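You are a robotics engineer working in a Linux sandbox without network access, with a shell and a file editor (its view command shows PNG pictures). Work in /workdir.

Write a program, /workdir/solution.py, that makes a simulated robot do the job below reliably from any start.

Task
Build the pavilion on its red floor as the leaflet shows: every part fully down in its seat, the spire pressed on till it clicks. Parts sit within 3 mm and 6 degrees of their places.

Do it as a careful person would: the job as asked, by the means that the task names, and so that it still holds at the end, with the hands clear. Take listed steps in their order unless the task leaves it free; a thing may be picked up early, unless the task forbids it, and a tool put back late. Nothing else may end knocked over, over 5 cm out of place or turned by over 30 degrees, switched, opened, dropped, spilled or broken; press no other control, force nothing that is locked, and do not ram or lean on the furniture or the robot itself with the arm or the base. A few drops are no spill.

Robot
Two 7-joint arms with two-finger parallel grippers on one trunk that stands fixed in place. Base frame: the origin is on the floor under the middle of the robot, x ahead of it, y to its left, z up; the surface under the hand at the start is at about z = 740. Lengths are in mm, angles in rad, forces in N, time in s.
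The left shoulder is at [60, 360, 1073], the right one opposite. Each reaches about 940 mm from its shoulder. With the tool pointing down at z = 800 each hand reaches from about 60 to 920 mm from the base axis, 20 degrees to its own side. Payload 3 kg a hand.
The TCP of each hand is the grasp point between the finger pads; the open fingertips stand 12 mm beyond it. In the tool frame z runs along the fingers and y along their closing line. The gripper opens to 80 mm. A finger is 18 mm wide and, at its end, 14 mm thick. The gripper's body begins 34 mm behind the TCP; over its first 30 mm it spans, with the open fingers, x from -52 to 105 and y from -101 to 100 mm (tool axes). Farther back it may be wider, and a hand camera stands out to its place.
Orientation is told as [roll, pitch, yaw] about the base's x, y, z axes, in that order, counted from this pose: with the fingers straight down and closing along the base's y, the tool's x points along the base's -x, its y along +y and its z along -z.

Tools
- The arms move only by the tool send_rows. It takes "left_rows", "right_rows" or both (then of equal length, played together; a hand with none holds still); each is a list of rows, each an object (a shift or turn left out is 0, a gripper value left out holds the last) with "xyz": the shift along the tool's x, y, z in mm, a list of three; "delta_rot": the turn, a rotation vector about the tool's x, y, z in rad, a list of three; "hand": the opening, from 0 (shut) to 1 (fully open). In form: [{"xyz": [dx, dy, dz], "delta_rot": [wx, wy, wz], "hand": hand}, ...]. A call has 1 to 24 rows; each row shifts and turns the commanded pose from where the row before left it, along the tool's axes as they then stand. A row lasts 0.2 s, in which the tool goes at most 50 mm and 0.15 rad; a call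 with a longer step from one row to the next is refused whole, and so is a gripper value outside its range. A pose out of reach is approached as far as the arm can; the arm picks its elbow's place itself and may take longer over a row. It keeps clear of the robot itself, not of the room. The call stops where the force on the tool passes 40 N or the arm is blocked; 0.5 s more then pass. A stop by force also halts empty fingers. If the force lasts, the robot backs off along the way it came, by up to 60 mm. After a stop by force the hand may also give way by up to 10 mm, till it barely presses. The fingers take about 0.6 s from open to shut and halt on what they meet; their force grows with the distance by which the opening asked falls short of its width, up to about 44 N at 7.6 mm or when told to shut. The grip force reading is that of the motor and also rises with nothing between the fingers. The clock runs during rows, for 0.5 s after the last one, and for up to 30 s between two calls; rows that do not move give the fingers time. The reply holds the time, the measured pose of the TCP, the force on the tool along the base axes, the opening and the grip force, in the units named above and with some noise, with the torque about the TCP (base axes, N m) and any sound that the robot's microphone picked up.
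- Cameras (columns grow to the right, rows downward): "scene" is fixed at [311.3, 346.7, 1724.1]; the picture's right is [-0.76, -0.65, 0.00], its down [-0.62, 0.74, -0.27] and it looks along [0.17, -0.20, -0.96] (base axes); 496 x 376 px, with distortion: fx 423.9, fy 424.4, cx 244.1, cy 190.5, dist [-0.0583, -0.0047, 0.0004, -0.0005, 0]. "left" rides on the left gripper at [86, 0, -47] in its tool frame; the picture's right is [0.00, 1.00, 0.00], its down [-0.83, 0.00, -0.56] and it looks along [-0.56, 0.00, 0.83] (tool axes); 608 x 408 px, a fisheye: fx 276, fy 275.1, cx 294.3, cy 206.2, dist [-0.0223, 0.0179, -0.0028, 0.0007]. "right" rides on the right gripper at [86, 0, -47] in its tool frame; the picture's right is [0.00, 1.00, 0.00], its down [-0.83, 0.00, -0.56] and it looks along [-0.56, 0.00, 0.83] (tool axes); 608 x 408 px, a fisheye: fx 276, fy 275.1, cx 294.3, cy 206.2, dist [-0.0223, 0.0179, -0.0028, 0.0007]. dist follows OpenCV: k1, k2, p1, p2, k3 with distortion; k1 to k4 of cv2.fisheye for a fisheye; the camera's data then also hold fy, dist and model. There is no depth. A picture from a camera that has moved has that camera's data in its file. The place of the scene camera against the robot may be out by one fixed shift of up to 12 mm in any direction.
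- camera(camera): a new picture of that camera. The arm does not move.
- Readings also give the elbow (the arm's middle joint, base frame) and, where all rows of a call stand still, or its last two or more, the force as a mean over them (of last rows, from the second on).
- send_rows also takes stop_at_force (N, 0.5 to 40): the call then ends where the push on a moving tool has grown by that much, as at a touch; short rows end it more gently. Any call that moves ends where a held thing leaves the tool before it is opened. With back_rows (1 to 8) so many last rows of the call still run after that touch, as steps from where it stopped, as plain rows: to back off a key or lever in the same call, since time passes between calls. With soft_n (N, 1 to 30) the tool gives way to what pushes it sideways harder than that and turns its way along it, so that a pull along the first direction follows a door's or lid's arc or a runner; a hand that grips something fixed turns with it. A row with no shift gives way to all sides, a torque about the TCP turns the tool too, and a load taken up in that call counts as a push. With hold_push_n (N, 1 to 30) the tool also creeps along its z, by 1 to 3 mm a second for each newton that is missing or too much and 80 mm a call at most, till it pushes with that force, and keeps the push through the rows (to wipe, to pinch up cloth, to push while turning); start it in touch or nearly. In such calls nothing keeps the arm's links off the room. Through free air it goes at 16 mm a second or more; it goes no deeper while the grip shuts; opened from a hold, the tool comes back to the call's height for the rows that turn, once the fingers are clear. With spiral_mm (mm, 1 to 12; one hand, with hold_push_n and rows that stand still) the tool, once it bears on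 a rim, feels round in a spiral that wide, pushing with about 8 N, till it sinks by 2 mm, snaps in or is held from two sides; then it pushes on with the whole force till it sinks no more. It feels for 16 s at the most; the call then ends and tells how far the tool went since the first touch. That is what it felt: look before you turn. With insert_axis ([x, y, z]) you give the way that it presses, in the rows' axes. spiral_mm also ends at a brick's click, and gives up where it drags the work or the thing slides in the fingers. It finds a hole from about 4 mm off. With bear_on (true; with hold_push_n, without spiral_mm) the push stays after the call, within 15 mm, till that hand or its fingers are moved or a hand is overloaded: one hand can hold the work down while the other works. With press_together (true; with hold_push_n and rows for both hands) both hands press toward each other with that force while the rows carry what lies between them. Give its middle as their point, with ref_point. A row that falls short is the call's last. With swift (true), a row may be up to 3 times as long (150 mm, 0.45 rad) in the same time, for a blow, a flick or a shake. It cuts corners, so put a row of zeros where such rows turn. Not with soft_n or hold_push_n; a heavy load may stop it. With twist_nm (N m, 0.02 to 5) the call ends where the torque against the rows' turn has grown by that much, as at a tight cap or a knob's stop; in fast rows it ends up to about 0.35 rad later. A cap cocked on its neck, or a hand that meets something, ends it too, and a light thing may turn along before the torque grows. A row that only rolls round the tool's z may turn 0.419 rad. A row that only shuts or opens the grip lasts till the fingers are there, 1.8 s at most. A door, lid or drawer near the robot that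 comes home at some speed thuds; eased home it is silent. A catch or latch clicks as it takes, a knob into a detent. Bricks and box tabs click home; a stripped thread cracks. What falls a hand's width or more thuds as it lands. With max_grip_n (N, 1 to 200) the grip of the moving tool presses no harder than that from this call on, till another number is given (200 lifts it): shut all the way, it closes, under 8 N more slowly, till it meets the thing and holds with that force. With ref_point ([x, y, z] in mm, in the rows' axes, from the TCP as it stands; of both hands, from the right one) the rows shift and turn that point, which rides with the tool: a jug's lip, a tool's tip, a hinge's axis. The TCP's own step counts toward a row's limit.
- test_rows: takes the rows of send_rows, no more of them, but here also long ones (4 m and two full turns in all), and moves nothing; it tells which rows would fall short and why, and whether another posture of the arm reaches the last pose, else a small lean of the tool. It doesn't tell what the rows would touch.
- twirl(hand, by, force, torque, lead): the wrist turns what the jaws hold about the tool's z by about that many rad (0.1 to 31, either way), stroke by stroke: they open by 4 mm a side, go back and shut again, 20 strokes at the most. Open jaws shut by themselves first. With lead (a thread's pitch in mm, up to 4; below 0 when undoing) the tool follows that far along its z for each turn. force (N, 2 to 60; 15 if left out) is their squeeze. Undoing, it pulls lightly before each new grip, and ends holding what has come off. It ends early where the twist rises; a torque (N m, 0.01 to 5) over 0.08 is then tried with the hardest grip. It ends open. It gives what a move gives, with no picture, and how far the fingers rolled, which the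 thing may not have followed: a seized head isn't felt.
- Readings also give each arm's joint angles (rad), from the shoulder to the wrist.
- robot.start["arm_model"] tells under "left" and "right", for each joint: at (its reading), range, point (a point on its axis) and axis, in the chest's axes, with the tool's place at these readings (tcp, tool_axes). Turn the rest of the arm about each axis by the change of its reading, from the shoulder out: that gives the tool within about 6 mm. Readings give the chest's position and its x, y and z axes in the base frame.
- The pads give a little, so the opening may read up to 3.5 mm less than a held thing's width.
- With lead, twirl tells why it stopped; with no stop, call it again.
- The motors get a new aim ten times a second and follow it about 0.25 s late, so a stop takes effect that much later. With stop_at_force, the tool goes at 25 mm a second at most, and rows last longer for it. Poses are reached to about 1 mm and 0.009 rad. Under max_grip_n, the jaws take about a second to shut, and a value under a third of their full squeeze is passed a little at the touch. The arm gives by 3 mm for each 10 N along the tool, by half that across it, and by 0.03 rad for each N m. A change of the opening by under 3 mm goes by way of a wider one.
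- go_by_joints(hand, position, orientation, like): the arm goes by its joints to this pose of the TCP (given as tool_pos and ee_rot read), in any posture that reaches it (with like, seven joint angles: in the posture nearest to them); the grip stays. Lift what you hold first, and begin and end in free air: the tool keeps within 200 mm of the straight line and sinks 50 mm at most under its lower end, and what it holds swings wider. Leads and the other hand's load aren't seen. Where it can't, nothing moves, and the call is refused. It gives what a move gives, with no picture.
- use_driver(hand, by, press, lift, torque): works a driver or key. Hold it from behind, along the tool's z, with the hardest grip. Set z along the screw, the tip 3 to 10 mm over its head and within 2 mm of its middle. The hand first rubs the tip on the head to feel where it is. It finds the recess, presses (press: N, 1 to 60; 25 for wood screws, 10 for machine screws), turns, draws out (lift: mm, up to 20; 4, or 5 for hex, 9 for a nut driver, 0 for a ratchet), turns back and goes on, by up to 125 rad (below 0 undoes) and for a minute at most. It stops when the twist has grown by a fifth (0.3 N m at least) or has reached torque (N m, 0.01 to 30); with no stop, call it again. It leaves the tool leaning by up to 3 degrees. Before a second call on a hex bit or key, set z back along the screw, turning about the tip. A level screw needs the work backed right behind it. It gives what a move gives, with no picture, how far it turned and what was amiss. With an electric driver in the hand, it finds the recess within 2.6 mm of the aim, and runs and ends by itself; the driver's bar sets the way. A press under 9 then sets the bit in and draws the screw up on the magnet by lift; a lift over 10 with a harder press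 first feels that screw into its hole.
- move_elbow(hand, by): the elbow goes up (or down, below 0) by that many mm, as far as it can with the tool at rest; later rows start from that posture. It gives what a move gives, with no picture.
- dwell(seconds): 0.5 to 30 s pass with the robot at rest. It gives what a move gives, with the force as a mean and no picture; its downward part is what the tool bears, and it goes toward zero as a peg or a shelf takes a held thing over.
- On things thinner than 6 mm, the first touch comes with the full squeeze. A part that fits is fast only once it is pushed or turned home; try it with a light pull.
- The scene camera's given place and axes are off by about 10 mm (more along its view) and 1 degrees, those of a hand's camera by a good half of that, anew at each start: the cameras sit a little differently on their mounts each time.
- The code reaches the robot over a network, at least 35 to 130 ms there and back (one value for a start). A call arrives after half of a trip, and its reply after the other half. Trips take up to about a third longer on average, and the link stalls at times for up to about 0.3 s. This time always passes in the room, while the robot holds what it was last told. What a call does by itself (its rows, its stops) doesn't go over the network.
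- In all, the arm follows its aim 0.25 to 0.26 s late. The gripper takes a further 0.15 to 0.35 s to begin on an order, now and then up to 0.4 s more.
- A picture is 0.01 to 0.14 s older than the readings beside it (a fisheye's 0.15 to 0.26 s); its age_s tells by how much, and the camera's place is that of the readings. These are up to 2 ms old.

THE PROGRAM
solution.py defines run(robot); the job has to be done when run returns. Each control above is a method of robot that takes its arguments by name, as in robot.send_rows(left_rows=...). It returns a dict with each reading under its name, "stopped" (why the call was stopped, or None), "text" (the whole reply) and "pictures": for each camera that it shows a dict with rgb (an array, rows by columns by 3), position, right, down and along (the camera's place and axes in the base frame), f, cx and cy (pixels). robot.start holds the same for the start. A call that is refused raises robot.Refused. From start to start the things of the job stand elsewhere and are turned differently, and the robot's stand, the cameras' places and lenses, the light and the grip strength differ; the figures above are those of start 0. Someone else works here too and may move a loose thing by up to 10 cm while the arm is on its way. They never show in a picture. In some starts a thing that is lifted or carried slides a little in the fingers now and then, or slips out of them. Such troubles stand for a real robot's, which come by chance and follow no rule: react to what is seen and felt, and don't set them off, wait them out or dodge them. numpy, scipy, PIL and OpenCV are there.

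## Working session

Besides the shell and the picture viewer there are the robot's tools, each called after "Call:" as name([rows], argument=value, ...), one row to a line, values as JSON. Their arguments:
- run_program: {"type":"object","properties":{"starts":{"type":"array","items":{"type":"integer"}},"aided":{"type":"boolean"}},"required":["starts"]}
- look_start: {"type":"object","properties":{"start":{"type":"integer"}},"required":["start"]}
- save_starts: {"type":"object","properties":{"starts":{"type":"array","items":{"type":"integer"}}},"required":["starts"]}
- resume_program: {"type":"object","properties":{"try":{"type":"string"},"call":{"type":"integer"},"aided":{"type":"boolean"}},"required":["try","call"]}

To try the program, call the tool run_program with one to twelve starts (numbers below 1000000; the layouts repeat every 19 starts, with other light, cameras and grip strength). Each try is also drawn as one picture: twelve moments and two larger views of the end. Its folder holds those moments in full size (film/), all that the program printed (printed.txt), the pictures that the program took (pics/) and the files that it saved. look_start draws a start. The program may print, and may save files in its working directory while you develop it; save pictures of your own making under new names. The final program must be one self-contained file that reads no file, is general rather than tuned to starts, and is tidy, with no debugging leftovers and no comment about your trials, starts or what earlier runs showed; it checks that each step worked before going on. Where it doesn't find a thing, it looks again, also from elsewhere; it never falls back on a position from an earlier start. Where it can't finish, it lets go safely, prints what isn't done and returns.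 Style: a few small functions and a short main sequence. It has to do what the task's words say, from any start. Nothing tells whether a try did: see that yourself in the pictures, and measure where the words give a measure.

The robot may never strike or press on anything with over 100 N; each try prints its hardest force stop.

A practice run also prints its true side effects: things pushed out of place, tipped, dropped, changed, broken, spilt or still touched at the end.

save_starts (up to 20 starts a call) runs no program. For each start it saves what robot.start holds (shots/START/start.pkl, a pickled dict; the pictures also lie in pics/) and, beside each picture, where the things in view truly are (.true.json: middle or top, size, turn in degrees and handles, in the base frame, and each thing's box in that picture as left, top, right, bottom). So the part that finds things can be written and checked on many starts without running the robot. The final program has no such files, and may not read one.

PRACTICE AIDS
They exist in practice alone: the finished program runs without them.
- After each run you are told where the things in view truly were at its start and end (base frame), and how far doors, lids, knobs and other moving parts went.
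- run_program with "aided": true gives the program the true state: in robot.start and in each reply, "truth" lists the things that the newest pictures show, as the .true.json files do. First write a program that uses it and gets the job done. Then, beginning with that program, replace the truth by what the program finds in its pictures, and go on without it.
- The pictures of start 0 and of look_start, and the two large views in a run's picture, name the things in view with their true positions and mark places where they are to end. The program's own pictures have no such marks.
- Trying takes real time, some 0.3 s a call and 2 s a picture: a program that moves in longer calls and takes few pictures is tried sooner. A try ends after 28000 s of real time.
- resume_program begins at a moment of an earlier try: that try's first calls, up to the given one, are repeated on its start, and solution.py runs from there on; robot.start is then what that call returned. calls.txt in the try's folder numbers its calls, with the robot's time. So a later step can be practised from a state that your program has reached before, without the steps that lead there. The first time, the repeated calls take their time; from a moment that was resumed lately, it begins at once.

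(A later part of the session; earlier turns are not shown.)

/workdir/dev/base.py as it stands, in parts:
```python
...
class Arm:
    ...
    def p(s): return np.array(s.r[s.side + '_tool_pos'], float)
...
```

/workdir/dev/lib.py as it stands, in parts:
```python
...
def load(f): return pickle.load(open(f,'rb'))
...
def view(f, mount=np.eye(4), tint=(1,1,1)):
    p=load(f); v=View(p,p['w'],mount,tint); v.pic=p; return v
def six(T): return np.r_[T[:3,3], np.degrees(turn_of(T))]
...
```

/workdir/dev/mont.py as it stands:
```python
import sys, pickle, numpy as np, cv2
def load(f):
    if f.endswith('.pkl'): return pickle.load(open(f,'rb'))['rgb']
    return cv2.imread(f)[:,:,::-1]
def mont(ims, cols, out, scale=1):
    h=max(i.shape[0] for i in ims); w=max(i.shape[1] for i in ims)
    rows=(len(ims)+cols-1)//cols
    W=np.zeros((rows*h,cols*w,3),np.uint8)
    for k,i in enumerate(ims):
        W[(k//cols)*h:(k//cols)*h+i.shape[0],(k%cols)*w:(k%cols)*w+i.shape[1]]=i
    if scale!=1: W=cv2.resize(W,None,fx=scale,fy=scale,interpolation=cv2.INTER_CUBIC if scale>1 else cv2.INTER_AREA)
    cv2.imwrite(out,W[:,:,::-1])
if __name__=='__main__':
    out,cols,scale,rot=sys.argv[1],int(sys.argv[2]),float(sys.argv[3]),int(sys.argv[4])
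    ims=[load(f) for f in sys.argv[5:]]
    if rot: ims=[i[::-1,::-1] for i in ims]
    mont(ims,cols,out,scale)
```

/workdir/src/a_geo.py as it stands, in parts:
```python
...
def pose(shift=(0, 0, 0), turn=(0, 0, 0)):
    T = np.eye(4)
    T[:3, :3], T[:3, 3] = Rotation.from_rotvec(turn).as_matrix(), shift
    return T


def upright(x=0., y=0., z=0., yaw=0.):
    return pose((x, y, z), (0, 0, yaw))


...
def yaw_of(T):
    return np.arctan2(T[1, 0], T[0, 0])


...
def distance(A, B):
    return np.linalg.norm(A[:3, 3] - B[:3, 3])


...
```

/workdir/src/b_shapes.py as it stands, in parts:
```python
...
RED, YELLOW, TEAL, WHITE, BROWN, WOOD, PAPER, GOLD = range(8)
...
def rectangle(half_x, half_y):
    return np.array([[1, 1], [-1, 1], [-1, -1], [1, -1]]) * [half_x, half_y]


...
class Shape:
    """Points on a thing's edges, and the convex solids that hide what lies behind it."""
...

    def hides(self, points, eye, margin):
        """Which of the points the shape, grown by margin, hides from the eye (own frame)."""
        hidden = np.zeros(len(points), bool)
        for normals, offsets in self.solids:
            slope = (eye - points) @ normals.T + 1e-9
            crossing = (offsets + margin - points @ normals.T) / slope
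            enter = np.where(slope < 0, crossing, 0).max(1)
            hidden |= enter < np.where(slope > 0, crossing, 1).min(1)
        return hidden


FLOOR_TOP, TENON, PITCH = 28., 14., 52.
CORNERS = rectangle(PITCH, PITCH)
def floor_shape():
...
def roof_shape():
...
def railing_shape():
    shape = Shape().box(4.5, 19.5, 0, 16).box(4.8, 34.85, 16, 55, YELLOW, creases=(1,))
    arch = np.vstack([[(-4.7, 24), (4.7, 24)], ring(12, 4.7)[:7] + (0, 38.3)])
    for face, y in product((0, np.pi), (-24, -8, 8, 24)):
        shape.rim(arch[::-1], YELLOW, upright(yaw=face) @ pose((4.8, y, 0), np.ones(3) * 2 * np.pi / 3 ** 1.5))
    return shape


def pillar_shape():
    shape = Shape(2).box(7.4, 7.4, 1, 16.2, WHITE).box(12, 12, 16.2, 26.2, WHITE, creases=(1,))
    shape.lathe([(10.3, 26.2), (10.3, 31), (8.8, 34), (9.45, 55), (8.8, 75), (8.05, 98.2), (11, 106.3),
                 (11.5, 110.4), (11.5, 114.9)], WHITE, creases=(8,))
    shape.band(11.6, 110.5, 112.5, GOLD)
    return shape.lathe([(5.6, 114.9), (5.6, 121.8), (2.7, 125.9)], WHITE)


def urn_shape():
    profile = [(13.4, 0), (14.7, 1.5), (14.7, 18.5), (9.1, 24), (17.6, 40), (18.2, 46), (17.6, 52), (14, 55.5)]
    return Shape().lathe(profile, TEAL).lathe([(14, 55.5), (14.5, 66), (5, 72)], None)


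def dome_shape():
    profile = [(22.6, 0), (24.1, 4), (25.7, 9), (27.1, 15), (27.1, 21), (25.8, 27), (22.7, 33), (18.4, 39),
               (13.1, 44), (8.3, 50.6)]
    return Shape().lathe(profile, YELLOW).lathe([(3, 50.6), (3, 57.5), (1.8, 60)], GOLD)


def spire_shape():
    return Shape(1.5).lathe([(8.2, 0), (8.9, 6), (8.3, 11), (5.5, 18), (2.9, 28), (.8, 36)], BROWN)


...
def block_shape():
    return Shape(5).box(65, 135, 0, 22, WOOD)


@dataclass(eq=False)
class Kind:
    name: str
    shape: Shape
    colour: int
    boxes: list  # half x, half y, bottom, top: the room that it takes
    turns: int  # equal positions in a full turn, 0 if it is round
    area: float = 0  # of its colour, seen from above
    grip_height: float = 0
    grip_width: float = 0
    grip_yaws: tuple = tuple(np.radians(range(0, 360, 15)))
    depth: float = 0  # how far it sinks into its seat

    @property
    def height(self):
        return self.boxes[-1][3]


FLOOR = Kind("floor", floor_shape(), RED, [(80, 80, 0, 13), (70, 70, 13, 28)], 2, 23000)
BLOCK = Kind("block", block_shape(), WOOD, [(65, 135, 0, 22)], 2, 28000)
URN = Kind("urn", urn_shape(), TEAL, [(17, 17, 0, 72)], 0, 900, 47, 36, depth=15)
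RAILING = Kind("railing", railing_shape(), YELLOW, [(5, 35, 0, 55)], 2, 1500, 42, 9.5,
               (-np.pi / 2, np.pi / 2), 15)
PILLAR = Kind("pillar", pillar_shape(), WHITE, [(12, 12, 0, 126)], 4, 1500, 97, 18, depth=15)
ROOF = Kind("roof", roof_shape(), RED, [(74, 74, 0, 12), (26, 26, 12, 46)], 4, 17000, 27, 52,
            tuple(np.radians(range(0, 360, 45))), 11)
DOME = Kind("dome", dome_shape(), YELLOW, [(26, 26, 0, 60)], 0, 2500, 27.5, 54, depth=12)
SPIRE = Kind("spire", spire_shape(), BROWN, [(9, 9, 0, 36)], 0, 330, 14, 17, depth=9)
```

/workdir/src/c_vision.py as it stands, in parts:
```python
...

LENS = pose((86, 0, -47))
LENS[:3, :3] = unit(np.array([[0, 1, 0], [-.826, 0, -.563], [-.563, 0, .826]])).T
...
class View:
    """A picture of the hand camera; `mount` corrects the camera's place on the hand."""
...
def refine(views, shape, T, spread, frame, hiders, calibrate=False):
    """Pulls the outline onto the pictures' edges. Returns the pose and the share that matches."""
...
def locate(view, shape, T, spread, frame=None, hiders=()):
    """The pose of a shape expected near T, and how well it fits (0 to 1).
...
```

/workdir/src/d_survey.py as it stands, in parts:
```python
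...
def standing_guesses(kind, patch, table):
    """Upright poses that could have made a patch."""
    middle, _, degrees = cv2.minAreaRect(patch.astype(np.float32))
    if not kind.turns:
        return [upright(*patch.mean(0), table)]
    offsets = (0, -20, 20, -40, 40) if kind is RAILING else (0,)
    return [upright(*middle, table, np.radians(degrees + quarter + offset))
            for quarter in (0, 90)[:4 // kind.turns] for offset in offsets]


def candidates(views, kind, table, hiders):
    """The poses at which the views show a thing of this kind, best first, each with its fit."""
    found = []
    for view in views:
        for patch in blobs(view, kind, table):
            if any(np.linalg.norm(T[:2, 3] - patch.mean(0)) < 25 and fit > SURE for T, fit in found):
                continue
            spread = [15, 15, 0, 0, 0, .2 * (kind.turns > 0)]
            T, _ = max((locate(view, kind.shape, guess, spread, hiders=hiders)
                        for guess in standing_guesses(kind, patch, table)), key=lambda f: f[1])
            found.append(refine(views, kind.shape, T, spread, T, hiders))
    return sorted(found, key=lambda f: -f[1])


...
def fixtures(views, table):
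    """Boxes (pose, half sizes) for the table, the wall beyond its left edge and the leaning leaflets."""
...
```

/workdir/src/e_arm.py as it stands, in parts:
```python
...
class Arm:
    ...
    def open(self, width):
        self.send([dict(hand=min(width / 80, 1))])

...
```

View /workdir/start0/pics/000_scene.png

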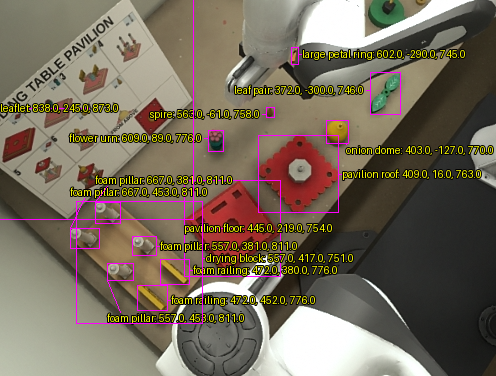

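```bash
cd /workdir; python3 - <<'E'
import pickle,numpy as np
np.set_printoptions(precision=1,suppress=True,linewidth=200)
T=pickle.load(open('data/0/T.pkl','rb'))
for k,v in T.items(): print(k,v)
s=pickle.load(open('shots/0/start.pkl','rb'))
print(s.keys())
np.set_printoptions(precision=3)
for k,v in s['arm_model']['left'].items(): print(k,np.array(v))
E
ls runs/012_start0 runs/012_start0/pics | head -60; cat truth.txt | head -30
```

```text
pavilion floor {'name': 'pavilion floor', 'centre': [445.0, 219.0, 754.0], 'size': [160.0, 160.0, 28.0], 'yaw': -13.0, 'tilt': 0, 'foot_top_z': [740.0, 768.0]}
foam pillar {'name': 'foam pillar', 'centre': [667.0, 381.0, 811.0], 'size': [24.0, 24.0, 126.0], 'yaw': -90.0, 'tilt': 0, 'foot_top_z': [748.0, 874.0]}
foam railing {'name': 'foam railing', 'centre': [472.0, 380.0, 776.0], 'size': [10.0, 70.0, 55.0], 'yaw': -90.0, 'tilt': 0, 'foot_top_z': [748.0, 803.0]}
flower urn {'name': 'flower urn', 'centre': [609.0, 89.0, 776.0], 'size': [37.0, 35.0, 72.0], 'yaw': 125.0, 'tilt': 0, 'foot_top_z': [740.0, 812.0]}
pavilion roof {'name': 'pavilion roof', 'centre': [409.0, 16.0, 763.0], 'size': [147.0, 147.0, 46.0], 'yaw': -98.0, 'tilt': 0, 'foot_top_z': [740.0, 786.0]}
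onion dome {'name': 'onion dome', 'centre': [403.0, -127.0, 770.0], 'size': [55.0, 52.0, 60.0], 'yaw': -92.0, 'tilt': 0, 'foot_top_z': [740.0, 800.0]}
spire {'name': 'spire', 'centre': [563.0, -61.0, 758.0], 'size': [17.0, 17.0, 36.0], 'yaw': -49.0, 'tilt': 0, 'foot_top_z': [740.0, 776.0]}
drying block {'name': 'drying block', 'centre': [557.0, 417.0, 751.0], 'size': [130.0, 270.0, 22.0], 'yaw': -90.0, 'tilt': 0, 'foot_top_z': [740.0, 762.0]}
clock stalk {'name': 'clock stalk', 'centre': [455.0, -500.0, 787.0], 'size': [91.0, 205.0, 95.0], 'yaw': -90.0, 'tilt': 0, 'foot_top_z': [740.0, 835.0]}
seed disc {'name': 'seed disc', 'centre': [457.0, -375.0, 746.0], 'size': [56.0, 56.0, 12.0], 'yaw': -90.0, 'tilt': 0, 'foot_top_z': [740.0, 752.0]}
leaf pair {'name': 'leaf pair', 'centre': [372.0, -300.0, 746.0], 'size': [136.0, 43.0, 12.0], 'yaw': -96.0, 'tilt': 0, 'foot_top_z': [740.0, 752.0]}
foam ladybird {'name': 'foam ladybird', 'centre': [457.0, -285.0, 749.0], 'size': [23.0, 23.0, 18.0], 'yaw': -90.0, 'tilt': 0, 'foot_top_z': [740.0, 758.0]}
large petal ring {'name': 'large petal ring', 'centre': [602.0, -290.0, 745.0], 'size': [158.0, 158.0, 11.0], 'yaw': -82.0, 'tilt': 0, 'foot_top_z': [740.0, 751.0]}
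leaflet {'name': 'leaflet', 'centre': [838.0, 245.0, 873.0], 'size': [420.0, 193.0, 265.0], 'yaw': -93.0, 'tilt': 0, 'foot_top_z': [740.0, 1005.0]}
dict_keys(['stopped', 'text', 'time_s', 'left_tool_pos', 'left_ee_rot', 'left_contact_force', 'left_moment', 'left_gripper_width', 'left_finger_force', 'left_joint angles', 'left_elbow', 'right_tool_pos', 'right_ee_rot', 'right_contact_force', 'right_moment', 'right_gripper_width', 'right_finger_force', 'right_joint angles', 'right_elbow', 'chest position', 'chest axes', 'pictures', 'arm_model'])
at [ 0.068 -1.006 -0.076  2.816 -0.066  1.331  0.044]
range [[-2.862  2.862]
 [-1.728  1.728]
 [-2.862  2.862]
 [ 0.105  3.037]
 [-2.862  2.862]
 [-0.576  3.124]
 [-3.648  2.077]]
point [[  60.   360.     0. ]
 [  60.   360.     0. ]
 [-206.2  378.2  169.2]
 [-161.9  381.5  238.7]
 [ 230.6  369.8  227.4]
 [ 230.6  369.8  227.4]
 [ 318.5  366.   120.4]]
axis [[ 0.     0.    -1.   ]
 [ 0.068  0.998  0.   ]
 [ 0.843 -0.058 -0.536]
 [ 0.028  0.998 -0.064]
 [-0.97   0.042  0.238]
 [ 0.043  0.999  0.   ]
 [ 0.    -0.     1.   ]]
slides [False False False False False False False]
tcp [318.4 366.   20.4]
tool_axes [[-1. -0.  0.]
 [-0.  1.  0.]
 [-0.  0. -1.]]
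runs/012_start0:
B0.pkl
B1.pkl
C0.pkl
C1.pkl
C2.pkl
C3.pkl
S0.pkl
S1.pkl
S2.pkl
S3.pkl
T.pkl
calls.txt
dome.pkl
film
film.png
pics
printed.txt
roof.pkl
solution.py
spire.pkl
urn.pkl

runs/012_start0/pics:
000_left.json
000_left.png
000_right.json
000_right.png
000_scene.json
000_scene.png
007_left.json
007_left.png
011_left.json
011_left.png
014_left.json
014_left.png
018_left.json
018_left.png
022_left.json
022_left.png
026_left.json
026_left.png
029_left.json
029_left.png
033_left.json
033_left.png
037_left.json
037_left.png
040_left.json
040_left.png
044_left.json
044_left.png
047_left.json
047_left.png
051_left.json
051_left.png
054_left.json
054_left.png
==  0 [318.2, 366.0, 1093.6] [559.2, -15.4, 984.9] [-0.0, 0.2, 1073.1] [ 311.3  346.7 1724.1] [ 0.1718 -0.2026 -0.9641]
    drying block [557.0, 417.0, 751.0] [130.0, 270.0, 22.0] -90.0 0 [740.0, 762.0] 
    flower urn [609.0, 89.0, 776.0] [37.0, 35.0, 72.0] 125.0 0 [740.0, 812.0] 
    foam ladybird [457.0, -285.0, 749.0] [23.0, 23.0, 18.0] -90.0 0 [740.0, 758.0] 
    foam pillar [557.0, 381.0, 811.0] [24.0, 24.0, 126.0] -90.0 0 [748.0, 874.0] 
    foam pillar [557.0, 453.0, 811.0] [24.0, 24.0, 126.0] -90.0 0 [748.0, 874.0] 
    foam pillar [667.0, 381.0, 811.0] [24.0, 24.0, 126.0] -90.0 0 [748.0, 874.0] 
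    foam pillar [667.0, 453.0, 811.0] [24.0, 24.0, 126.0] -90.0 0 [748.0, 874.0] 
    foam railing [472.0, 380.0, 776.0] [10.0, 70.0, 55.0] -90.0 0 [748.0, 803.0] 
    foam railing [472.0, 452.0, 776.0] [10.0, 70.0, 55.0] -90.0 0 [748.0, 803.0] 
    large petal ring [602.0, -290.0, 745.0] [158.0, 158.0, 11.0] -82.0 0 [740.0, 751.0] 
    leaf pair [372.0, -300.0, 746.0] [136.0, 43.0, 12.0] -96.0 0 [740.0, 752.0] 
    leaflet [838.0, 245.0, 873.0] [420.0, 193.0, 265.0] -93.0 0 [740.0, 1005.0] 
    onion dome [403.0, -127.0, 770.0] [55.0, 52.0, 60.0] -92.0 0 [740.0, 800.0] 
    pavilion floor [445.0, 219.0, 754.0] [160.0, 160.0, 28.0] -13.0 0 [740.0, 768.0] 
    pavilion roof [409.0, 16.0, 763.0] [147.0, 147.0, 46.0] -98.0 0 [740.0, 786.0] 
    spire [563.0, -61.0, 758.0] [17.0, 17.0, 36.0] -49.0 0 [740.0, 776.0] 
==  1 [461.8, 475.4, 1063.2] [694.1, -39.5, 1005.3] [-0.2, -0.0, 1072.9] [ 282.2   53.1 1722.2] [ 0.2919  0.3234 -0.9001]
    drying block [623.0, 435.0, 751.0] [130.0, 270.0, 22.0] -97.0 0 [740.0, 762.0] 
    flower urn [460.0, 260.0, 776.0] [37.0, 35.0, 72.0] 124.0 0 [740.0, 812.0] 
    foam ladybird [557.0, -235.0, 749.0] [23.0, 23.0, 18.0] -90.0 0 [740.0, 758.0] 
    foam pillar [618.0, 400.0, 811.0] [24.0, 24.0, 126.0] -97.0 0 [748.0, 874.0] 
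    foam pillar [627.0, 471.0, 811.0] [24.0, 24.0, 126.0] -97.0 0 [748.0, 874.0] 
    foam pillar [727.0, 386.0, 811.0] [24.0, 24.0, 126.0] -97.0 0 [748.0, 874.0] 
    foam pillar [736.0, 457.0, 811.0] [24.0, 24.0, 126.0] -97.0 0 [748.0, 874.0] 
    foam railing [534.0, 410.0, 776.0] [10.0, 70.0, 55.0] -97.0 0 [748.0, 803.0] 
    foam railing [543.0, 482.0, 776.0] [10.0, 70.0, 55.0] -97.0 0 [748.0, 803.0] 
    large petal ring [702.0, -240.0, 745.0] [158.0, 158.0, 11.0] -82.0 0 [740.0, 751.0] 
    leaf pair [472.0, -250.0, 746.0] [136.0, 43.0, 12.0] -96.0 0 [740.0, 752.0] 
    onion dome [558.0, 55.0, 770.0] [55.0, 52.0, 60.0] 79.0 0 [740.0, 800.0] 
```

```bash
cd /workdir; cat > dev/plan.py <<'E'
import pickle,numpy as np,cv2,re,ast
txt=open('truth.txt').read()
ims=[]
for k in range(19):
    blk=txt.split('==  %d '%k if k<10 else '== %d '%k)
    blk=re.split(r'== +%d '%k,txt)[1].split('==')[0]
    im=np.full((400,560,3),255,np.uint8)
    def px(p): return (int((700-p[1])*.42),int((1100-p[0])*.42))
    for l in blk.split('\n')[1:]:
        m=re.match(r'\s+(.*?) (\[.*?\]) (\[.*?\]) (\S+) ',l)
        if not m: continue
        n,c,s,y=m[1],eval(m[2]),eval(m[3]),np.radians(float(m[4]))
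        R=np.array([[np.cos(y),-np.sin(y)],[np.sin(y),np.cos(y)]])
        P=np.array([[1,1],[-1,1],[-1,-1],[1,-1]])*np.array(s[:2])/2@R.T+c[:2]
        col={'pavilion floor':(0,0,200),'pavilion roof':(200,0,200),'onion dome':(0,200,200),'spire':(0,60,120),'flower urn':(160,160,0),'foam railing':(0,200,200),'foam pillar':(0,0,0)}.get(n,(150,150,150))
        cv2.polylines(im,[np.array([px(p) for p in P])],True,col,2)
        if n=='pavilion floor':
            for sx in(-52,52):
                cv2.line(im,px(R@[sx,-35]+c[:2]),px(R@[sx,35]+c[:2]),col,2)
    cv2.putText(im,str(k),(5,25),0,1,(0,0,0),2); cv2.circle(im,px((160,360)),4,(255,0,0),-1)
    cv2.rectangle(im,(0,0),(559,399),(0,0,0),1)
    ims.append(im)
ims.append(ims[0]*0)
cv2.imwrite('/tmp/v/a.png',cv2.resize(np.vstack([np.hstack(ims[i*4:i*4+4]) for i in range(5)]),None,fx=.8,fy=.8,interpolation=cv2.INTER_AREA))
E
mkdir -p /tmp/v; python3 dev/plan.py
```

```text
(no output)
```

View /tmp/v/a.png

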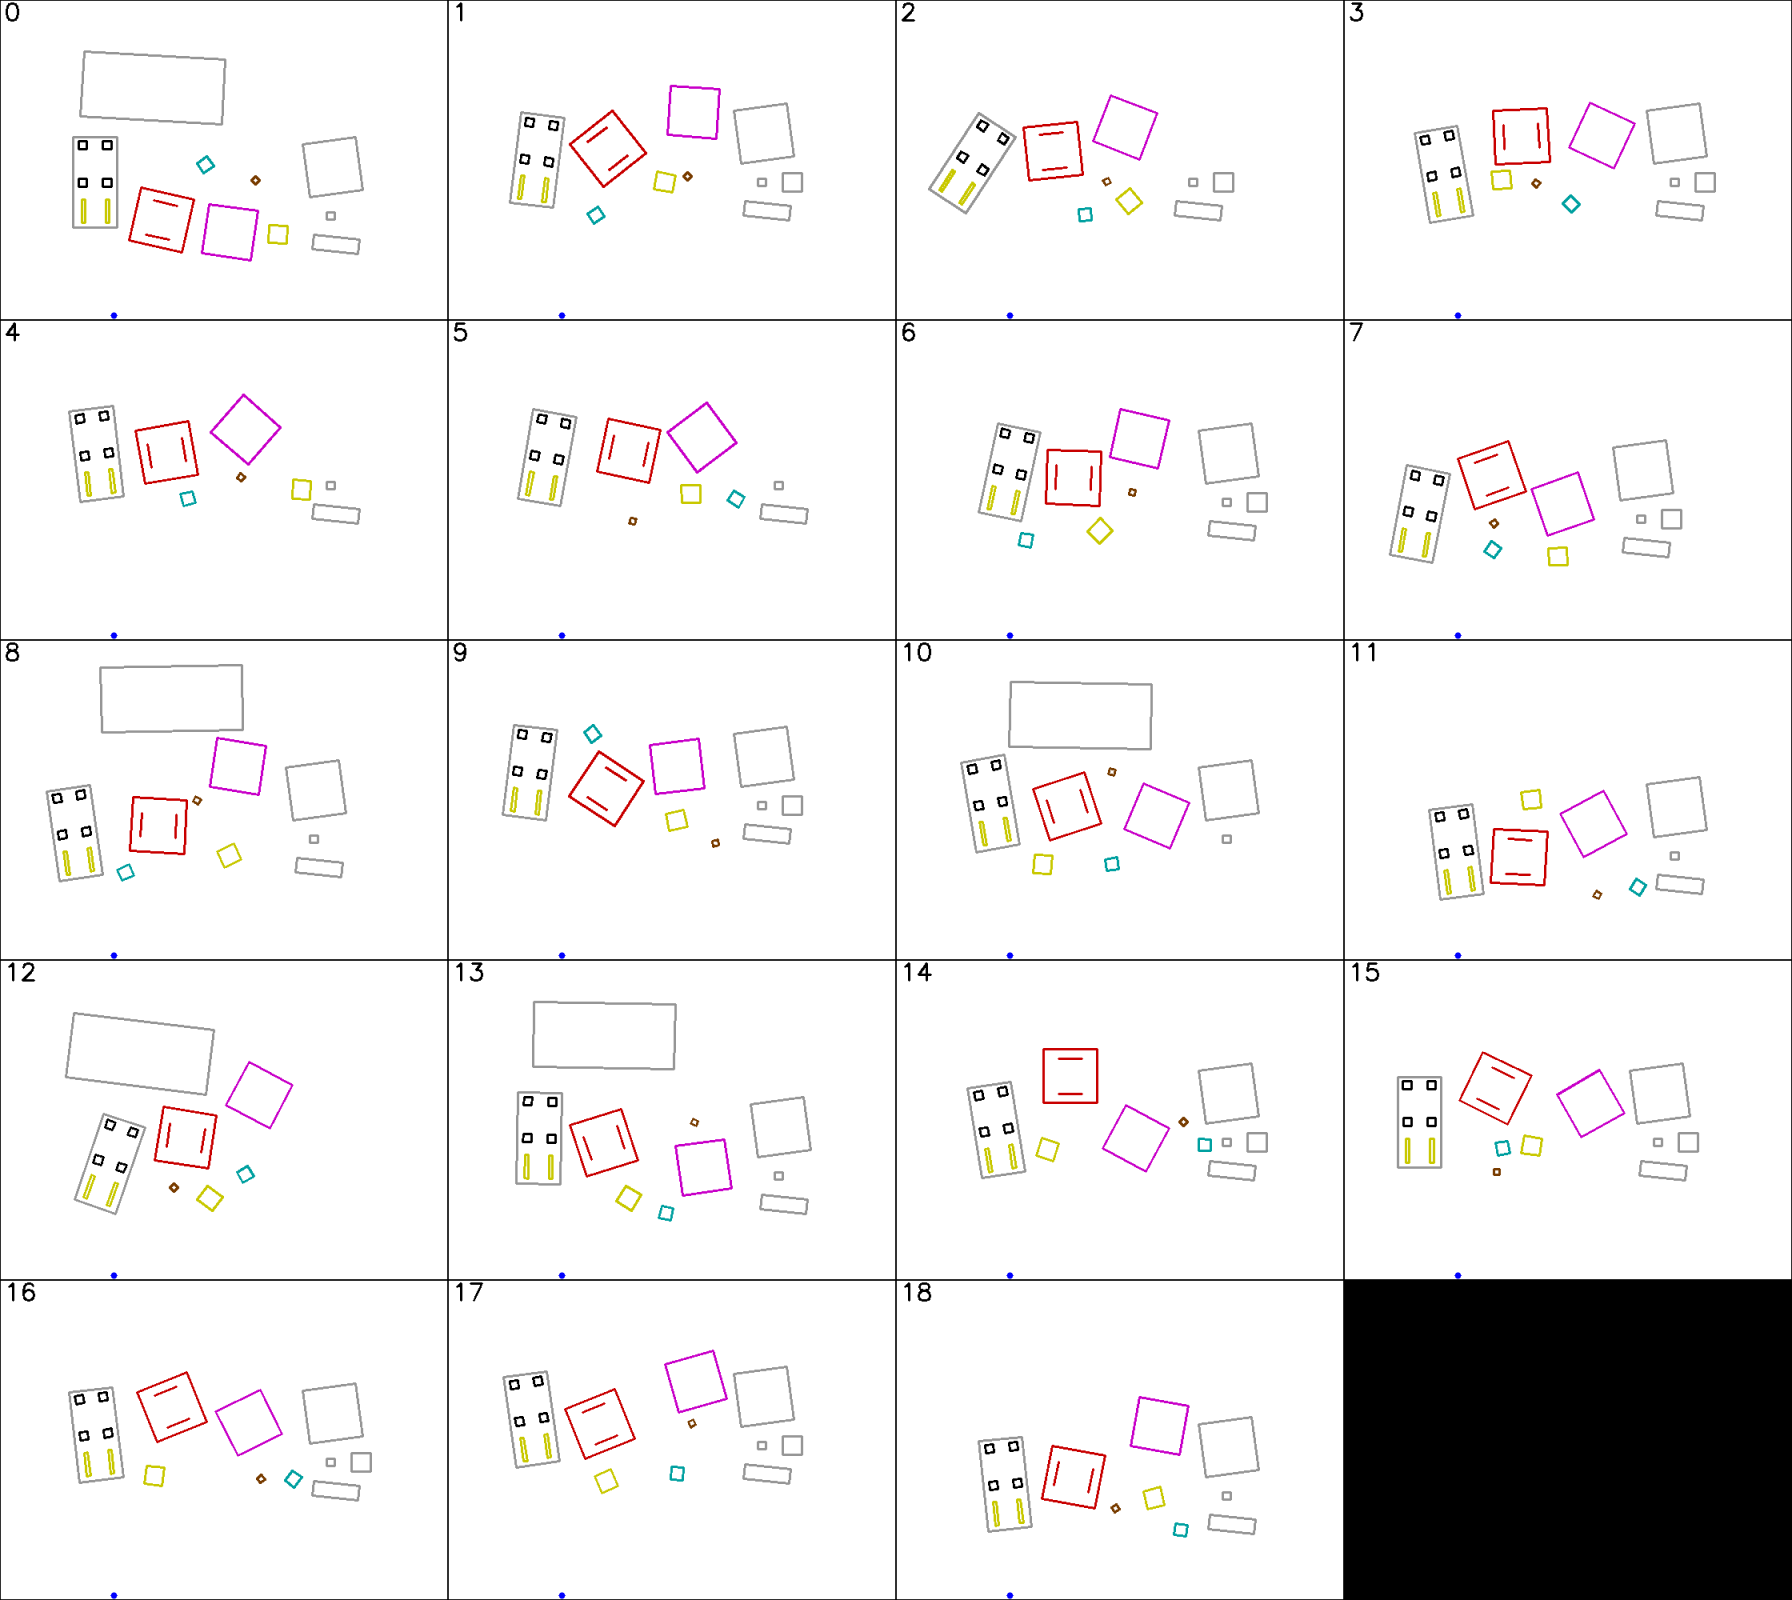

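```bash
cd /workdir; cat > dev/t16.py <<'E'
exec(open('/workdir/dev/lib.py').read())
for k in range(0,19,3):
    s=load(f'shots/{k}/start.pkl'); p=s['pictures']['left']
    tool=pose(s['left_tool_pos'],Rotation.from_euler('xyz',s['left_ee_rot']).as_rotvec())@DOWN
    v=View(p,80); print(k,six(inv(LENS)@inv(tool)@v.given), (inv(tool)@v.given)[:3,3], s['left_ee_rot'])
    for n in ('S0','S3','C0','C2','C3'):
        v=view(f'data/{k}/{n}.pkl'); tool=np.eye(4); tool[:3,:3]=v.pic['R']; tool[:3,3]=v.pic['tcp']
        print('    ',n,six(inv(LENS)@inv(tool)@v.given), (inv(tool)@v.given)[:3,3], v.tool[:3,3]-tool[:3,3])
E
python3 dev/t16.py; python3 dev/t14.py 0 1 2 3 4 5 6 7 8 9 > /tmp/o1 & python3 dev/t14.py 10 11 12 13 14 15 16 17 18 > /tmp/o2; wait; cat /tmp/o1 /tmp/o2
```

```text
0 [-0.1  -0.12  0.53  0.01 -0.08  0.03] [ 85.8  -0.1 -46.5] [0.0, 0.0, 0.0]
     S0 [-0.42 -0.25  0.57 -0.05 -0.02  0.09] [ 85.89  -0.42 -46.39] [ 0.04 -0.52 -0.56]
     S3 [ 0.22 -0.19  0.14  0.07 -0.14 -0.01] [ 86.08   0.22 -46.78] [-0.08 -0.15 -0.31]
     C0 [ 0.18 -0.1   0.14  0.1  -0.11  0.01] [ 86.     0.18 -46.83] [-0.02 -0.08 -0.31]
     C2 [-0.13  0.11  0.19  0.04  0.01  0.12] [ 85.8   -0.13 -46.9 ] [-0.21 -0.17 -0.15]
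     C3 [-0.2  -0.02  0.31  0.04 -0.04  0.11] [ 85.84  -0.2  -46.73] [-0.16 -0.3  -0.35]
3 [-0.3  -0.2   0.83  0.04 -0.02  0.01] [ 85.7  -0.3 -46.2] [0.0, 0.0, 0.0]
     S0 [-0.    0.14  0.41  0.03 -0.08  0.12] [ 85.66  -0.   -46.74] [ 0.25 -0.21 -0.36]
     S3 [-0.38 -0.06  0.3   0.06 -0.04  0.04] [ 85.88  -0.38 -46.72] [ 0.45 -0.14 -0.38]
     C0 [-0.39  0.13  0.02  0.08  0.01 -0.01] [ 85.88  -0.39 -47.06] [ 0.37 -0.04 -0.06]
     C2 [ 0.21  0.47  0.62 -0.02 -0.    0.09] [ 85.26   0.21 -46.76] [ 0.14 -0.76 -0.21]
     C3 [0.08 0.72 0.36 0.02 0.   0.11] [ 85.2    0.08 -47.1 ] [ 0.66 -0.36 -0.2 ]
6 [ 0.2  -0.25  0.19  0.05  0.05 -0.13] [ 86.1   0.2 -46.7] [0.0, 0.0, 0.0]
     S0 [ 0.27  0.09  0.36  0.05 -0.03 -0.14] [ 85.72   0.27 -46.75] [ 0.17  0.33 -0.36]
     S3 [ 0.22  0.4   0.3   0.07  0.04 -0.09] [ 85.5    0.22 -46.98] [-0.17  0.52 -0.17]
     C0 [-0.    0.23  0.48  0.05  0.06 -0.14] [ 85.54  -0.   -46.73] [-0.08  0.46 -0.35]
     C2 [ 0.12 -0.12  0.37  0.03  0.11 -0.06] [ 85.89   0.12 -46.63] [ 0.33 -0.08 -0.42]
     C3 [ 0.24  0.19  0.39 -0.03  0.01 -0.1 ] [ 85.63   0.24 -46.78] [ 0.44  0.14 -0.29]
9 [ 0.1   0.03  0.14  0.07 -0.03 -0.02] [ 85.9   0.1 -46.9] [0.0, 0.0, 0.0]
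     S0 [ 0.09 -0.    0.3   0.08 -0.04  0.04] [ 85.84   0.09 -46.75] [ 0.02 -0.   -0.38]
     S3 [ 0.12 -0.2   0.42  0.12  0.07 -0.02] [ 85.93   0.12 -46.54] [-0.25  0.   -0.64]
     C0 [-0.06  0.01  0.16  0.14  0.09  0.02] [ 85.9   -0.06 -46.87] [-0.07  0.   -0.34]
     C2 [-0.01 -0.22  0.13  0.05 -0.06 -0.03] [ 86.11  -0.01 -46.77] [-0.08  0.14 -0.3 ]
     C3 [-0.26  0.06  0.43  0.06 -0.07  0.03] [ 85.7   -0.26 -46.68] [-0.11 -0.4  -0.47]
12 [-0.2  -0.28  0.41 -0.06 -0.   -0.04] [ 86.   -0.2 -46.5] [0.0, 0.0, 0.0]
     S0 [-0.44  0.08  0.28 -0.08  0.01 -0.1 ] [ 85.77  -0.44 -46.82] [ 0.27 -0.36 -0.13]
     S3 [ 0.14  0.02  0.28  0.08 -0.13 -0.08] [ 85.82   0.14 -46.78] [ 0.03  0.07 -0.34]
     C0 [-0.34 -0.11  0.1   0.   -0.04 -0.07] [ 86.03  -0.34 -46.86] [ 0.34 -0.13 -0.14]
     C2 [ 0.07  0.19  0.61 -0.    0.14  0.05] [ 85.5    0.07 -46.6 ] [ 0.24 -0.5  -0.39]
     C3 [-0.12  0.26  0.63 -0.01  0.03 -0.03] [ 85.43  -0.12 -46.63] [ 0.34 -0.24 -0.54]
15 [ 0.3   0.55  0.26  0.12 -0.04 -0.02] [ 85.4   0.3 -47.1] [0.0, 0.0, 0.0]
     S0 [ 0.2   0.31  0.32  0.09 -0.05 -0.03] [ 85.56   0.2  -46.91] [ 0.31  0.14 -0.29]
     S3 [ 0.11  0.32  0.09  0.12 -0.01  0.02] [ 85.69   0.11 -47.1 ] [-0.    0.23 -0.1 ]
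     C0 [ 0.03  0.43  0.05  0.15 -0.03 -0.05] [ 85.62   0.03 -47.2 ] [ 0.05  0.26 -0.02]
     C2 [-0.06  0.11  0.2   0.05 -0.08 -0.07] [ 85.8   -0.06 -46.9 ] [-0.12 -0.16 -0.17]
     C3 [-0.1   0.32  0.16  0.03 -0.08  0.05] [ 85.65  -0.1  -47.05] [ 0.15 -0.38 -0.11]
18 [0.   0.22 0.39 0.08 0.   0.01] [ 85.6   0.  -46.8] [0.0, 0.0, 0.0]
     S0 [ 0.09  0.38  0.62  0.06 -0.02 -0.01] [ 85.34   0.09 -46.7 ] [ 0.52  0.07 -0.5 ]
     S3 [-0.2   0.35  0.22  0.12 -0.03 -0.05] [ 85.59  -0.2  -47.01] [ 0.31  0.2  -0.2 ]
     C0 [-0.03  0.12  0.17  0.06  0.04 -0.  ] [ 85.81  -0.03 -46.93] [ 0.    0.14 -0.17]
     C2 [-0.09 -0.13 -0.02  0.09  0.    0.02] [ 86.11  -0.09 -46.94] [-0.09  0.19 -0.19]
     C3 [-0.15  0.37  0.41  0.07 -0.04 -0.01] [ 85.46  -0.15 -46.87] [ 0.23 -0.34 -0.39]
0 fl [0.84 0.84 0.99 0.96] q0.89 dz 11.6 dcal [  2.01  -0.35 -11.6 ] | blo 0.68/0.14 urn 0.83/0.00 roo 0.93/0.18 dom 0.73/0.23 spi 0.99/0.45 rai 0.79 0.78/0.17 4 -21 33s
1 fl [0.91 0.94 0.87 0.82] q0.88 dz -0.1 dcal [1.14 0.61 0.64] | blo 0.73/0.46 urn 0.67/0.00 roo 0.92/0.20 dom 0.70/0.24 spi 0.98/0.34 rai 0.79 0.71/0.35 4 -24 33s
2 fl [0.91 0.89 0.99 0.83] q0.90 dz -6.1 dcal [-0.74  0.46  6.24] | blo 0.76/0.39 urn 0.72/0.17 roo 0.96/0.31 dom 0.83/0.40 spi 1.00/0.54 rai 0.89 0.89/0.33 4 -8 44s
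3 fl [0.92 0.98 0.99 0.92] q0.94 dz 2.8 dcal [ 0.61  1.07 -2.71] | blo 0.73/0.13 urn 0.82/0.00 roo 0.94/0.26 dom 0.83/0.26 spi 0.99/0.41 rai 0.82 0.76/0.14 4 -4 36s
4 fl [0.93 0.99 1.   0.92] q0.95 dz -0.9 dcal [-0.43  0.67  0.57] | blo 0.79/0.36 urn 0.82/0.00 roo 0.95/0.24 dom 0.80/0.29 spi 0.99/0.58 rai 0.81 0.69/0.17 4 -1 30s
5 fl [0.93 0.86 0.96 0.98] q0.94 dz -3.3 dcal [-0.82  1.08  3.  ] | blo 0.72 0.71/0.36 urn 0.82/0.21 roo 0.94 0.94/0.25 dom 0.77/0.26 spi 0.94/0.65 rai 0.79 0.75/0.14 4 -0 31s
6 fl [0.88 0.98 0.99 0.8 ] q0.90 dz -3.7 dcal [-0.11  0.63  4.04] | blo 0.71/0.00 urn 0.74/0.16 roo 0.96/0.25 dom 0.86/0.26 spi 0.99/0.67 rai 0.83 0.77/0.16 4 -3 30s
7 fl [0.84 0.95 1.   0.86] q0.90 dz 9.6 dcal [ 1.28 -0.61 -9.24] | blo 0.78/0.42 urn 0.76/0.32 roo 0.97/0.23 dom 0.74/0.50 spi 0.92/0.63 rai 0.89 0.84/0.25 4 -5 38s
8 fl [0.88 0.91 0.87 0.97] q0.87 dz -1.1 dcal [-2.85  1.59  1.41] | blo 0.73/0.00 urn 0.72/0.00 roo 0.89/0.23 dom 0.75/0.32 spi 0.94/0.70 rai 0.76 0.76/0.18 4 1 34s
9 fl [0.94 0.92 0.99 0.92] q0.94 dz -1.5 dcal [-0.41  0.61  1.5 ] | blo 0.71/0.34 urn 0.90 0.90/0.21 roo 0.95/0.21 dom 0.82/0.31 spi 0.96/0.60 rai 0.83 0.73/0.30 4 1 24s
10 fl [0.89 0.99 0.96 0.94] q0.94 dz 1.2 dcal [ 0.95  0.64 -0.79] | blo 0.76/0.54 urn 0.73/0.27 roo 0.96/0.25 dom 0.85/0.26 spi 0.99/0.44 rai 0.83 0.74/0.15 4 -3 36s
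11 fl [0.9  0.97 0.99 0.99] q0.96 dz -3.7 dcal [0.15 0.12 3.95] | blo 0.79/0.00 urn 0.84/0.00 roo 0.96/0.22 dom 0.82/0.31 spi 0.92/0.43 rai 0.77 0.77/0.15 4 1 29s
12 fl [0.87 0.89 0.94 0.98] q0.91 dz 2.4 dcal [ 0.07  0.2  -2.37] | blo 0.64/0.00 urn 0.75/0.26 roo 0.96/0.25 dom 0.80/0.28 spi 0.90/0.40 rai 0.84 0.81/0.16 4 -2 30s
13 fl [0.85 0.97 0.99 0.99] q0.92 dz -15.0 dcal [-2.12  0.51 14.57] | blo 0.70/0.53 urn 0.75/0.00 roo 0.96/0.25 dom 0.85/0.31 spi 0.99/0.54 rai 0.79 0.79/0.39 4 -8 35s
14 fl [0.87 0.88 0.33 0.92] q0.89 dz 0.4 dcal [-2.09  0.86 -0.51] | blo 0.61 0.60/0.00 urn 0.85/0.00 roo 0.97/0.28 dom 0.86/0.25 spi 0.99/0.56 rai 0.80 0.72/0.11 4 -1 35s
15 fl [0.91 0.98 0.9  0.93] q0.92 dz -7.0 dcal [-1.37  0.71  6.37] | blo 0.64 0.46/0.39 urn 0.81/0.00 roo 0.95/0.21 dom 0.76/0.27 spi 0.89/0.59 rai 0.79 0.79/0.15 4 -4 33s
16 fl [0.99 0.98 0.94 0.96] q0.97 dz 3.1 dcal [ 0.8   0.67 -3.44] | blo MISS/0.61 urn 0.78/0.19 roo 0.96/0.25 dom 0.86/0.24 spi 0.91/0.56 rai 0.83 0.73/0.13 4 -0 35s
17 fl [0.92 0.98 0.87 0.83] q0.92 dz 9.8 dcal [ 2.09 -0.19 -9.75] | blo 0.68 0.68/0.16 urn 0.83/0.21 roo 0.96/0.23 dom 0.82/0.24 spi 0.99/0.58 rai 0.78 0.78/0.16 4 -14 40s
18 fl [0.79 0.85 0.97 0.99] q0.88 dz 0.8 dcal [-0.59  0.13 -0.64] | blo 0.78/0.42 urn 0.82/0.25 roo 0.96/0.22 dom 0.77/0.33 spi 0.99/0.39 rai 0.80 0.80/0.15 4 -3 34s
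```

```bash
cd /workdir; python3 - <<'E'
import re
p='src/b_shapes.py'; s=open(p).read()
s=s.replace('''    def hides(self, points, eye, margin):''','''    def add(self, other, at):
        edges = other.edges.copy()
        edges[:, :12] = (edges[:, :12].reshape(-1, 3) @ at[:3, :3].T).reshape(-1, 12)
        edges[:, :3] += at[:3, 3]
        self.edges = np.vstack([self.edges, edges])
        for normals, offsets in other.solids:
            normals = normals @ at[:3, :3].T
            self.solids.append((normals, offsets + normals @ at[:3, 3]))
        return self

    def hides(self, points, eye, margin):''')
s=s.replace("FLOOR_TOP, TENON, PITCH = 28., 14., 52.","FLOOR_TOP, PITCH = 28., 52.")
s=s[:s.index('@dataclass(eq=False)\nclass Kind')]+'''@dataclass(eq=False)
class Kind:
    name: str
    shape: Shape
    colour: int
    area: float  # of its colour, seen from above
    boxes: list  # half x, half y, bottom, top: the room that it takes
    turns: int  # equal positions in a full turn, 0 if it is round
    width: float = 0  # that has to pass between the fingers
    grip_height: float = 0
    grip_yaws: tuple = range(0, 360, 15)
    grip_pitch: float = 0  # at which it is held best
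    depth: float = 15  # how far it sinks into its seat

    @property
    def height(self):
        return self.boxes[-1][3]


FLOOR = Kind("floor", floor_shape(), RED, 23000, [(80, 80, 0, 13), (70, 70, 13, 28)], 2)
BLOCK = Kind("block", block_shape(), WOOD, 28000, [(65, 135, 0, 22)], 1)
URN = Kind("urn", urn_shape(), TEAL, 900, [(16, 16, 0, 56), (12, 12, 56, 72)], 0, 36, 47)
RAILING = Kind("railing", railing_shape(), YELLOW, 1500, [(5, 35, 0, 55)], 2, 10, 46, (-90, 90))
PILLAR = Kind("pillar", pillar_shape(), WHITE, 1500, [(12, 12, 0, 115), (5, 5, 115, 126)], 4, 24, 97)
ROOF = Kind("roof", roof_shape(), RED, 17000, [(74, 74, 0, 12), (26, 26, 12, 46)], 4, 52, 29,
            range(0, 360, 45), depth=11)
DOME = Kind("dome", dome_shape(), YELLOW, 2500, [(26, 26, 0, 60)], 0, 54, 20, grip_pitch=.6, depth=12)
SPIRE = Kind("spire", spire_shape(), BROWN, 330, [(9, 9, 0, 36)], 0, 18, 15, depth=10)


'''
open(p,'w').write(s)
p='src/c_vision.py'; s=open(p).read()
s=s.replace("LENS = pose((86, 0, -47))","LENS = pose((85.8, 0, -46.75))")
open(p,'w').write(s)
p='src/d_survey.py'; s=open(p).read()
s=s.replace('''    offsets = (0, -20, 20, -40, 40) if kind is RAILING else (0,)
    return [upright(*middle, table, np.radians(degrees + quarter + offset))
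            for quarter in (0, 90)[:4 // kind.turns] for offset in offsets]''','''    offsets = (0, -20, 20, -40, 40) if kind in (RAILING, PILLAR) else (0,)
    return [upright(*middle, table, np.radians(degrees + quarter + offset))
            for quarter in range(0, 360 // kind.turns, 90) for offset in offsets]''')
s=s.replace('''def candidates(views, kind, table, hiders):
    """The poses at which the views show a thing of this kind, best first, each with its fit."""''','''def candidates(views, kind, shape, table, hiders):
    """The poses at which the views show a thing of this kind, best first, each with its fit."""''')
s=s.replace("locate(view, kind.shape, guess, spread, hiders=hiders)","locate(view, shape, guess, spread, hiders=hiders)").replace("refine(views, kind.shape, T, spread, T, hiders))","refine(views, shape, T, spread, T, hiders))")
open(p,'w').write(s)
E
cat > dev/t17.py <<'E'
exec(open('/workdir/dev/lib.py').read())
cals=load('data/cals.pkl'); tints=load('data/tints.pkl')
RACK=[(RAILING,upright(x,-85,8.5)) for x in (-36,36)]+[(PILLAR,upright(x,y,8.5)) for x in (-36,36) for y in (0,110)]
sh=Shape().add(BLOCK.shape,np.eye(4))
for k,T in RACK: sh.add(k.shape,T)
for k in map(int,sys.argv[1:]):
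    m,Tf=cals[k]; T=load(f'data/{k}/T.pkl'); t0=time.time()
    V=[view(f'data/{k}/S{i}.pkl',m,tints[k]) for i in range(4)]
    tab=Tf[2,3]
    W=dict(table=tab,floor=Tf,fixed=fixtures(V,tab)); t1=time.time()
    c=candidates(V,BLOCK,sh,tab,()); W['block']=c[0][0]
    print(k,[('%.2f'%f,(X[:2,3]-T['drying block']['centre'][:2]).round(), round(np.degrees(yaw_of(X))-T['drying block']['yaw'])) for X,f in c[:3]],'%.0f %.0f'%(t1-t0,time.time()-t1),end=' ')
    out=[]
    for kind,P in RACK:
        X,f=refine(V,kind.shape,W['block']@P,[3,3,0,0,0,.1],W['block']@P,[(BLOCK.shape,W['block'])]+[(a.shape,W['block']@b) for a,b in RACK if b is not P])
        out.append('%.2f(%.1f)'%(f,distance(X,W['block']@P)))
    print(*out,flush=True)
    for kind in (URN,ROOF,DOME,SPIRE): W[kind.name]=candidates(V,kind,kind.shape,tab,())[0][0]
    pickle.dump(W,open(f'data/world{k}.pkl','wb'))
E
export OMP_NUM_THREADS=1 OPENBLAS_NUM_THREADS=1; python3 dev/t17.py 0 1 2 3 4 5 6 7 8 9 > /tmp/o1 2>&1 & python3 dev/t17.py 10 11 12 13 14 15 16 17 18 > /tmp/o2 2>&1; wait; cat /tmp/o1 /tmp/o2
```

```text
0 [('0.71', array([-0., -1.]), 0), ('0.12', array([-283., -422.]), 1)] 1 6 0.78(0.1) 0.78(0.0) 0.65(0.4) 0.65(0.9) 0.66(0.1) 0.62(0.6)
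1 [('0.71', array([-0., -0.]), 0), ('0.16', array([-291., -446.]), -83), ('0.16', array([-291., -308.]), -83)] 1 13 0.74(0.1) 0.80(0.2) 0.56(0.9) 0.60(0.9) 0.66(0.2) 0.65(0.5)
2 [('0.80', array([-1., -0.]), 0), ('0.53', array([ 477., -928.]), 123), ('0.19', array([-282., -593.]), 123)] 1 12 0.83(0.1) 0.89(0.1) 0.72(0.5) 0.70(0.7) 0.72(0.2) 0.73(0.2)
3 [('0.74', array([ 0., -1.]), 0), ('0.14', array([-225., -358.]), 260), ('0.09', array([-219., -528.]), -97)] 1 10 0.77(0.1) 0.82(0.1) 0.65(0.2) 0.67(0.5) 0.69(0.2) 0.71(0.4)
4 [('0.75', array([-0.,  0.]), 0), ('0.12', array([-348., -540.]), -95), ('0.09', array([-292., -372.]), 78)] 1 15 0.68(0.2) 0.81(0.2) 0.70(0.5) 0.71(0.9) 0.73(0.4) 0.68(0.4)
5 [('0.73', array([-0., -0.]), 0), ('0.73', array([-0., -0.]), 0), ('0.18', array([-310., -636.]), 280)] 1 16 0.76(0.2) 0.79(0.2) 0.63(0.6) 0.66(1.2) 0.70(0.2) 0.71(0.8)
6 [('0.75', array([-0., -0.]), 0)] 1 4 0.83(0.1) 0.77(0.1) 0.69(0.4) 0.70(1.0) 0.69(0.1) 0.71(0.8)
7 [('0.81', array([-1., -0.]), 0), ('0.29', array([ 510., -941.]), 102), ('0.22', array([ 510., -817.]), 101)] 1 10 0.84(0.1) 0.88(0.1) 0.75(0.2) 0.70(0.4) 0.74(0.1) 0.76(0.3)
8 [('0.73', array([-0., -0.]), 0)] 1 4 0.76(0.1) 0.76(0.2) 0.65(0.2) 0.66(0.7) 0.69(0.2) 0.72(0.2)
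9 [('0.77', array([-1., -0.]), 0), ('0.11', array([-354., -574.]), -83), ('0.10', array([-314., -331.]), 189)] 1 12 0.75(0.2) 0.84(0.2) 0.69(0.8) 0.73(1.2) 0.72(0.4) 0.74(0.9)
10 [('0.76', array([ 0., -0.]), 0), ('0.20', array([-330., -633.]), 80), ('0.20', array([  65., -709.]), -14)] 1 17 0.75(0.2) 0.83(0.1) 0.71(0.5) 0.72(0.9) 0.72(0.1) 0.74(0.7)
11 [('0.74', array([-1., -0.]), 0)] 1 4 0.76(0.2) 0.78(0.1) 0.65(0.3) 0.68(0.1) 0.70(0.0) 0.67(0.1)
12 [('0.73', array([-0., -1.]), 1)] 1 4 0.84(0.1) 0.82(0.2) 0.66(0.1) 0.71(0.3) 0.68(0.2) 0.74(0.1)
13 [('0.74', array([-0., -1.]), 0), ('0.26', array([ 381., -929.]), 3)] 1 7 0.79(0.2) 0.80(0.1) 0.70(0.3) 0.73(0.9) 0.68(0.1) 0.76(0.7)
14 [('0.73', array([-1., -0.]), 0)] 1 5 0.72(0.1) 0.80(0.1) 0.68(0.4) 0.69(0.9) 0.68(0.1) 0.68(0.5)
15 [('0.72', array([-0., -1.]), 0), ('0.16', array([-285., -397.]), 90), ('0.15', array([-285., -801.]), 270)] 1 17 0.76(0.1) 0.80(0.2) 0.60(0.3) 0.64(1.3) 0.65(0.0) 0.70(0.6)
16 [('0.75', array([0., 0.]), 0)] 1 4 0.73(0.2) 0.83(0.1) 0.67(0.3) 0.71(0.9) 0.68(0.1) 0.66(0.6)
17 [('0.75', array([-1., -1.]), 0), ('0.75', array([-1., -1.]), 0), ('0.09', array([-323., -677.]), 89)] 1 20 0.76(0.1) 0.78(0.1) 0.68(0.8) 0.68(1.6) 0.72(0.2) 0.69(1.1)
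18 [('0.77', array([ 0., -0.]), 0), ('0.25', array([ 439., -885.]), 258)] 1 8 0.80(0.1) 0.79(0.1) 0.72(0.2) 0.70(0.5) 0.69(0.2) 0.73(0.4)
```

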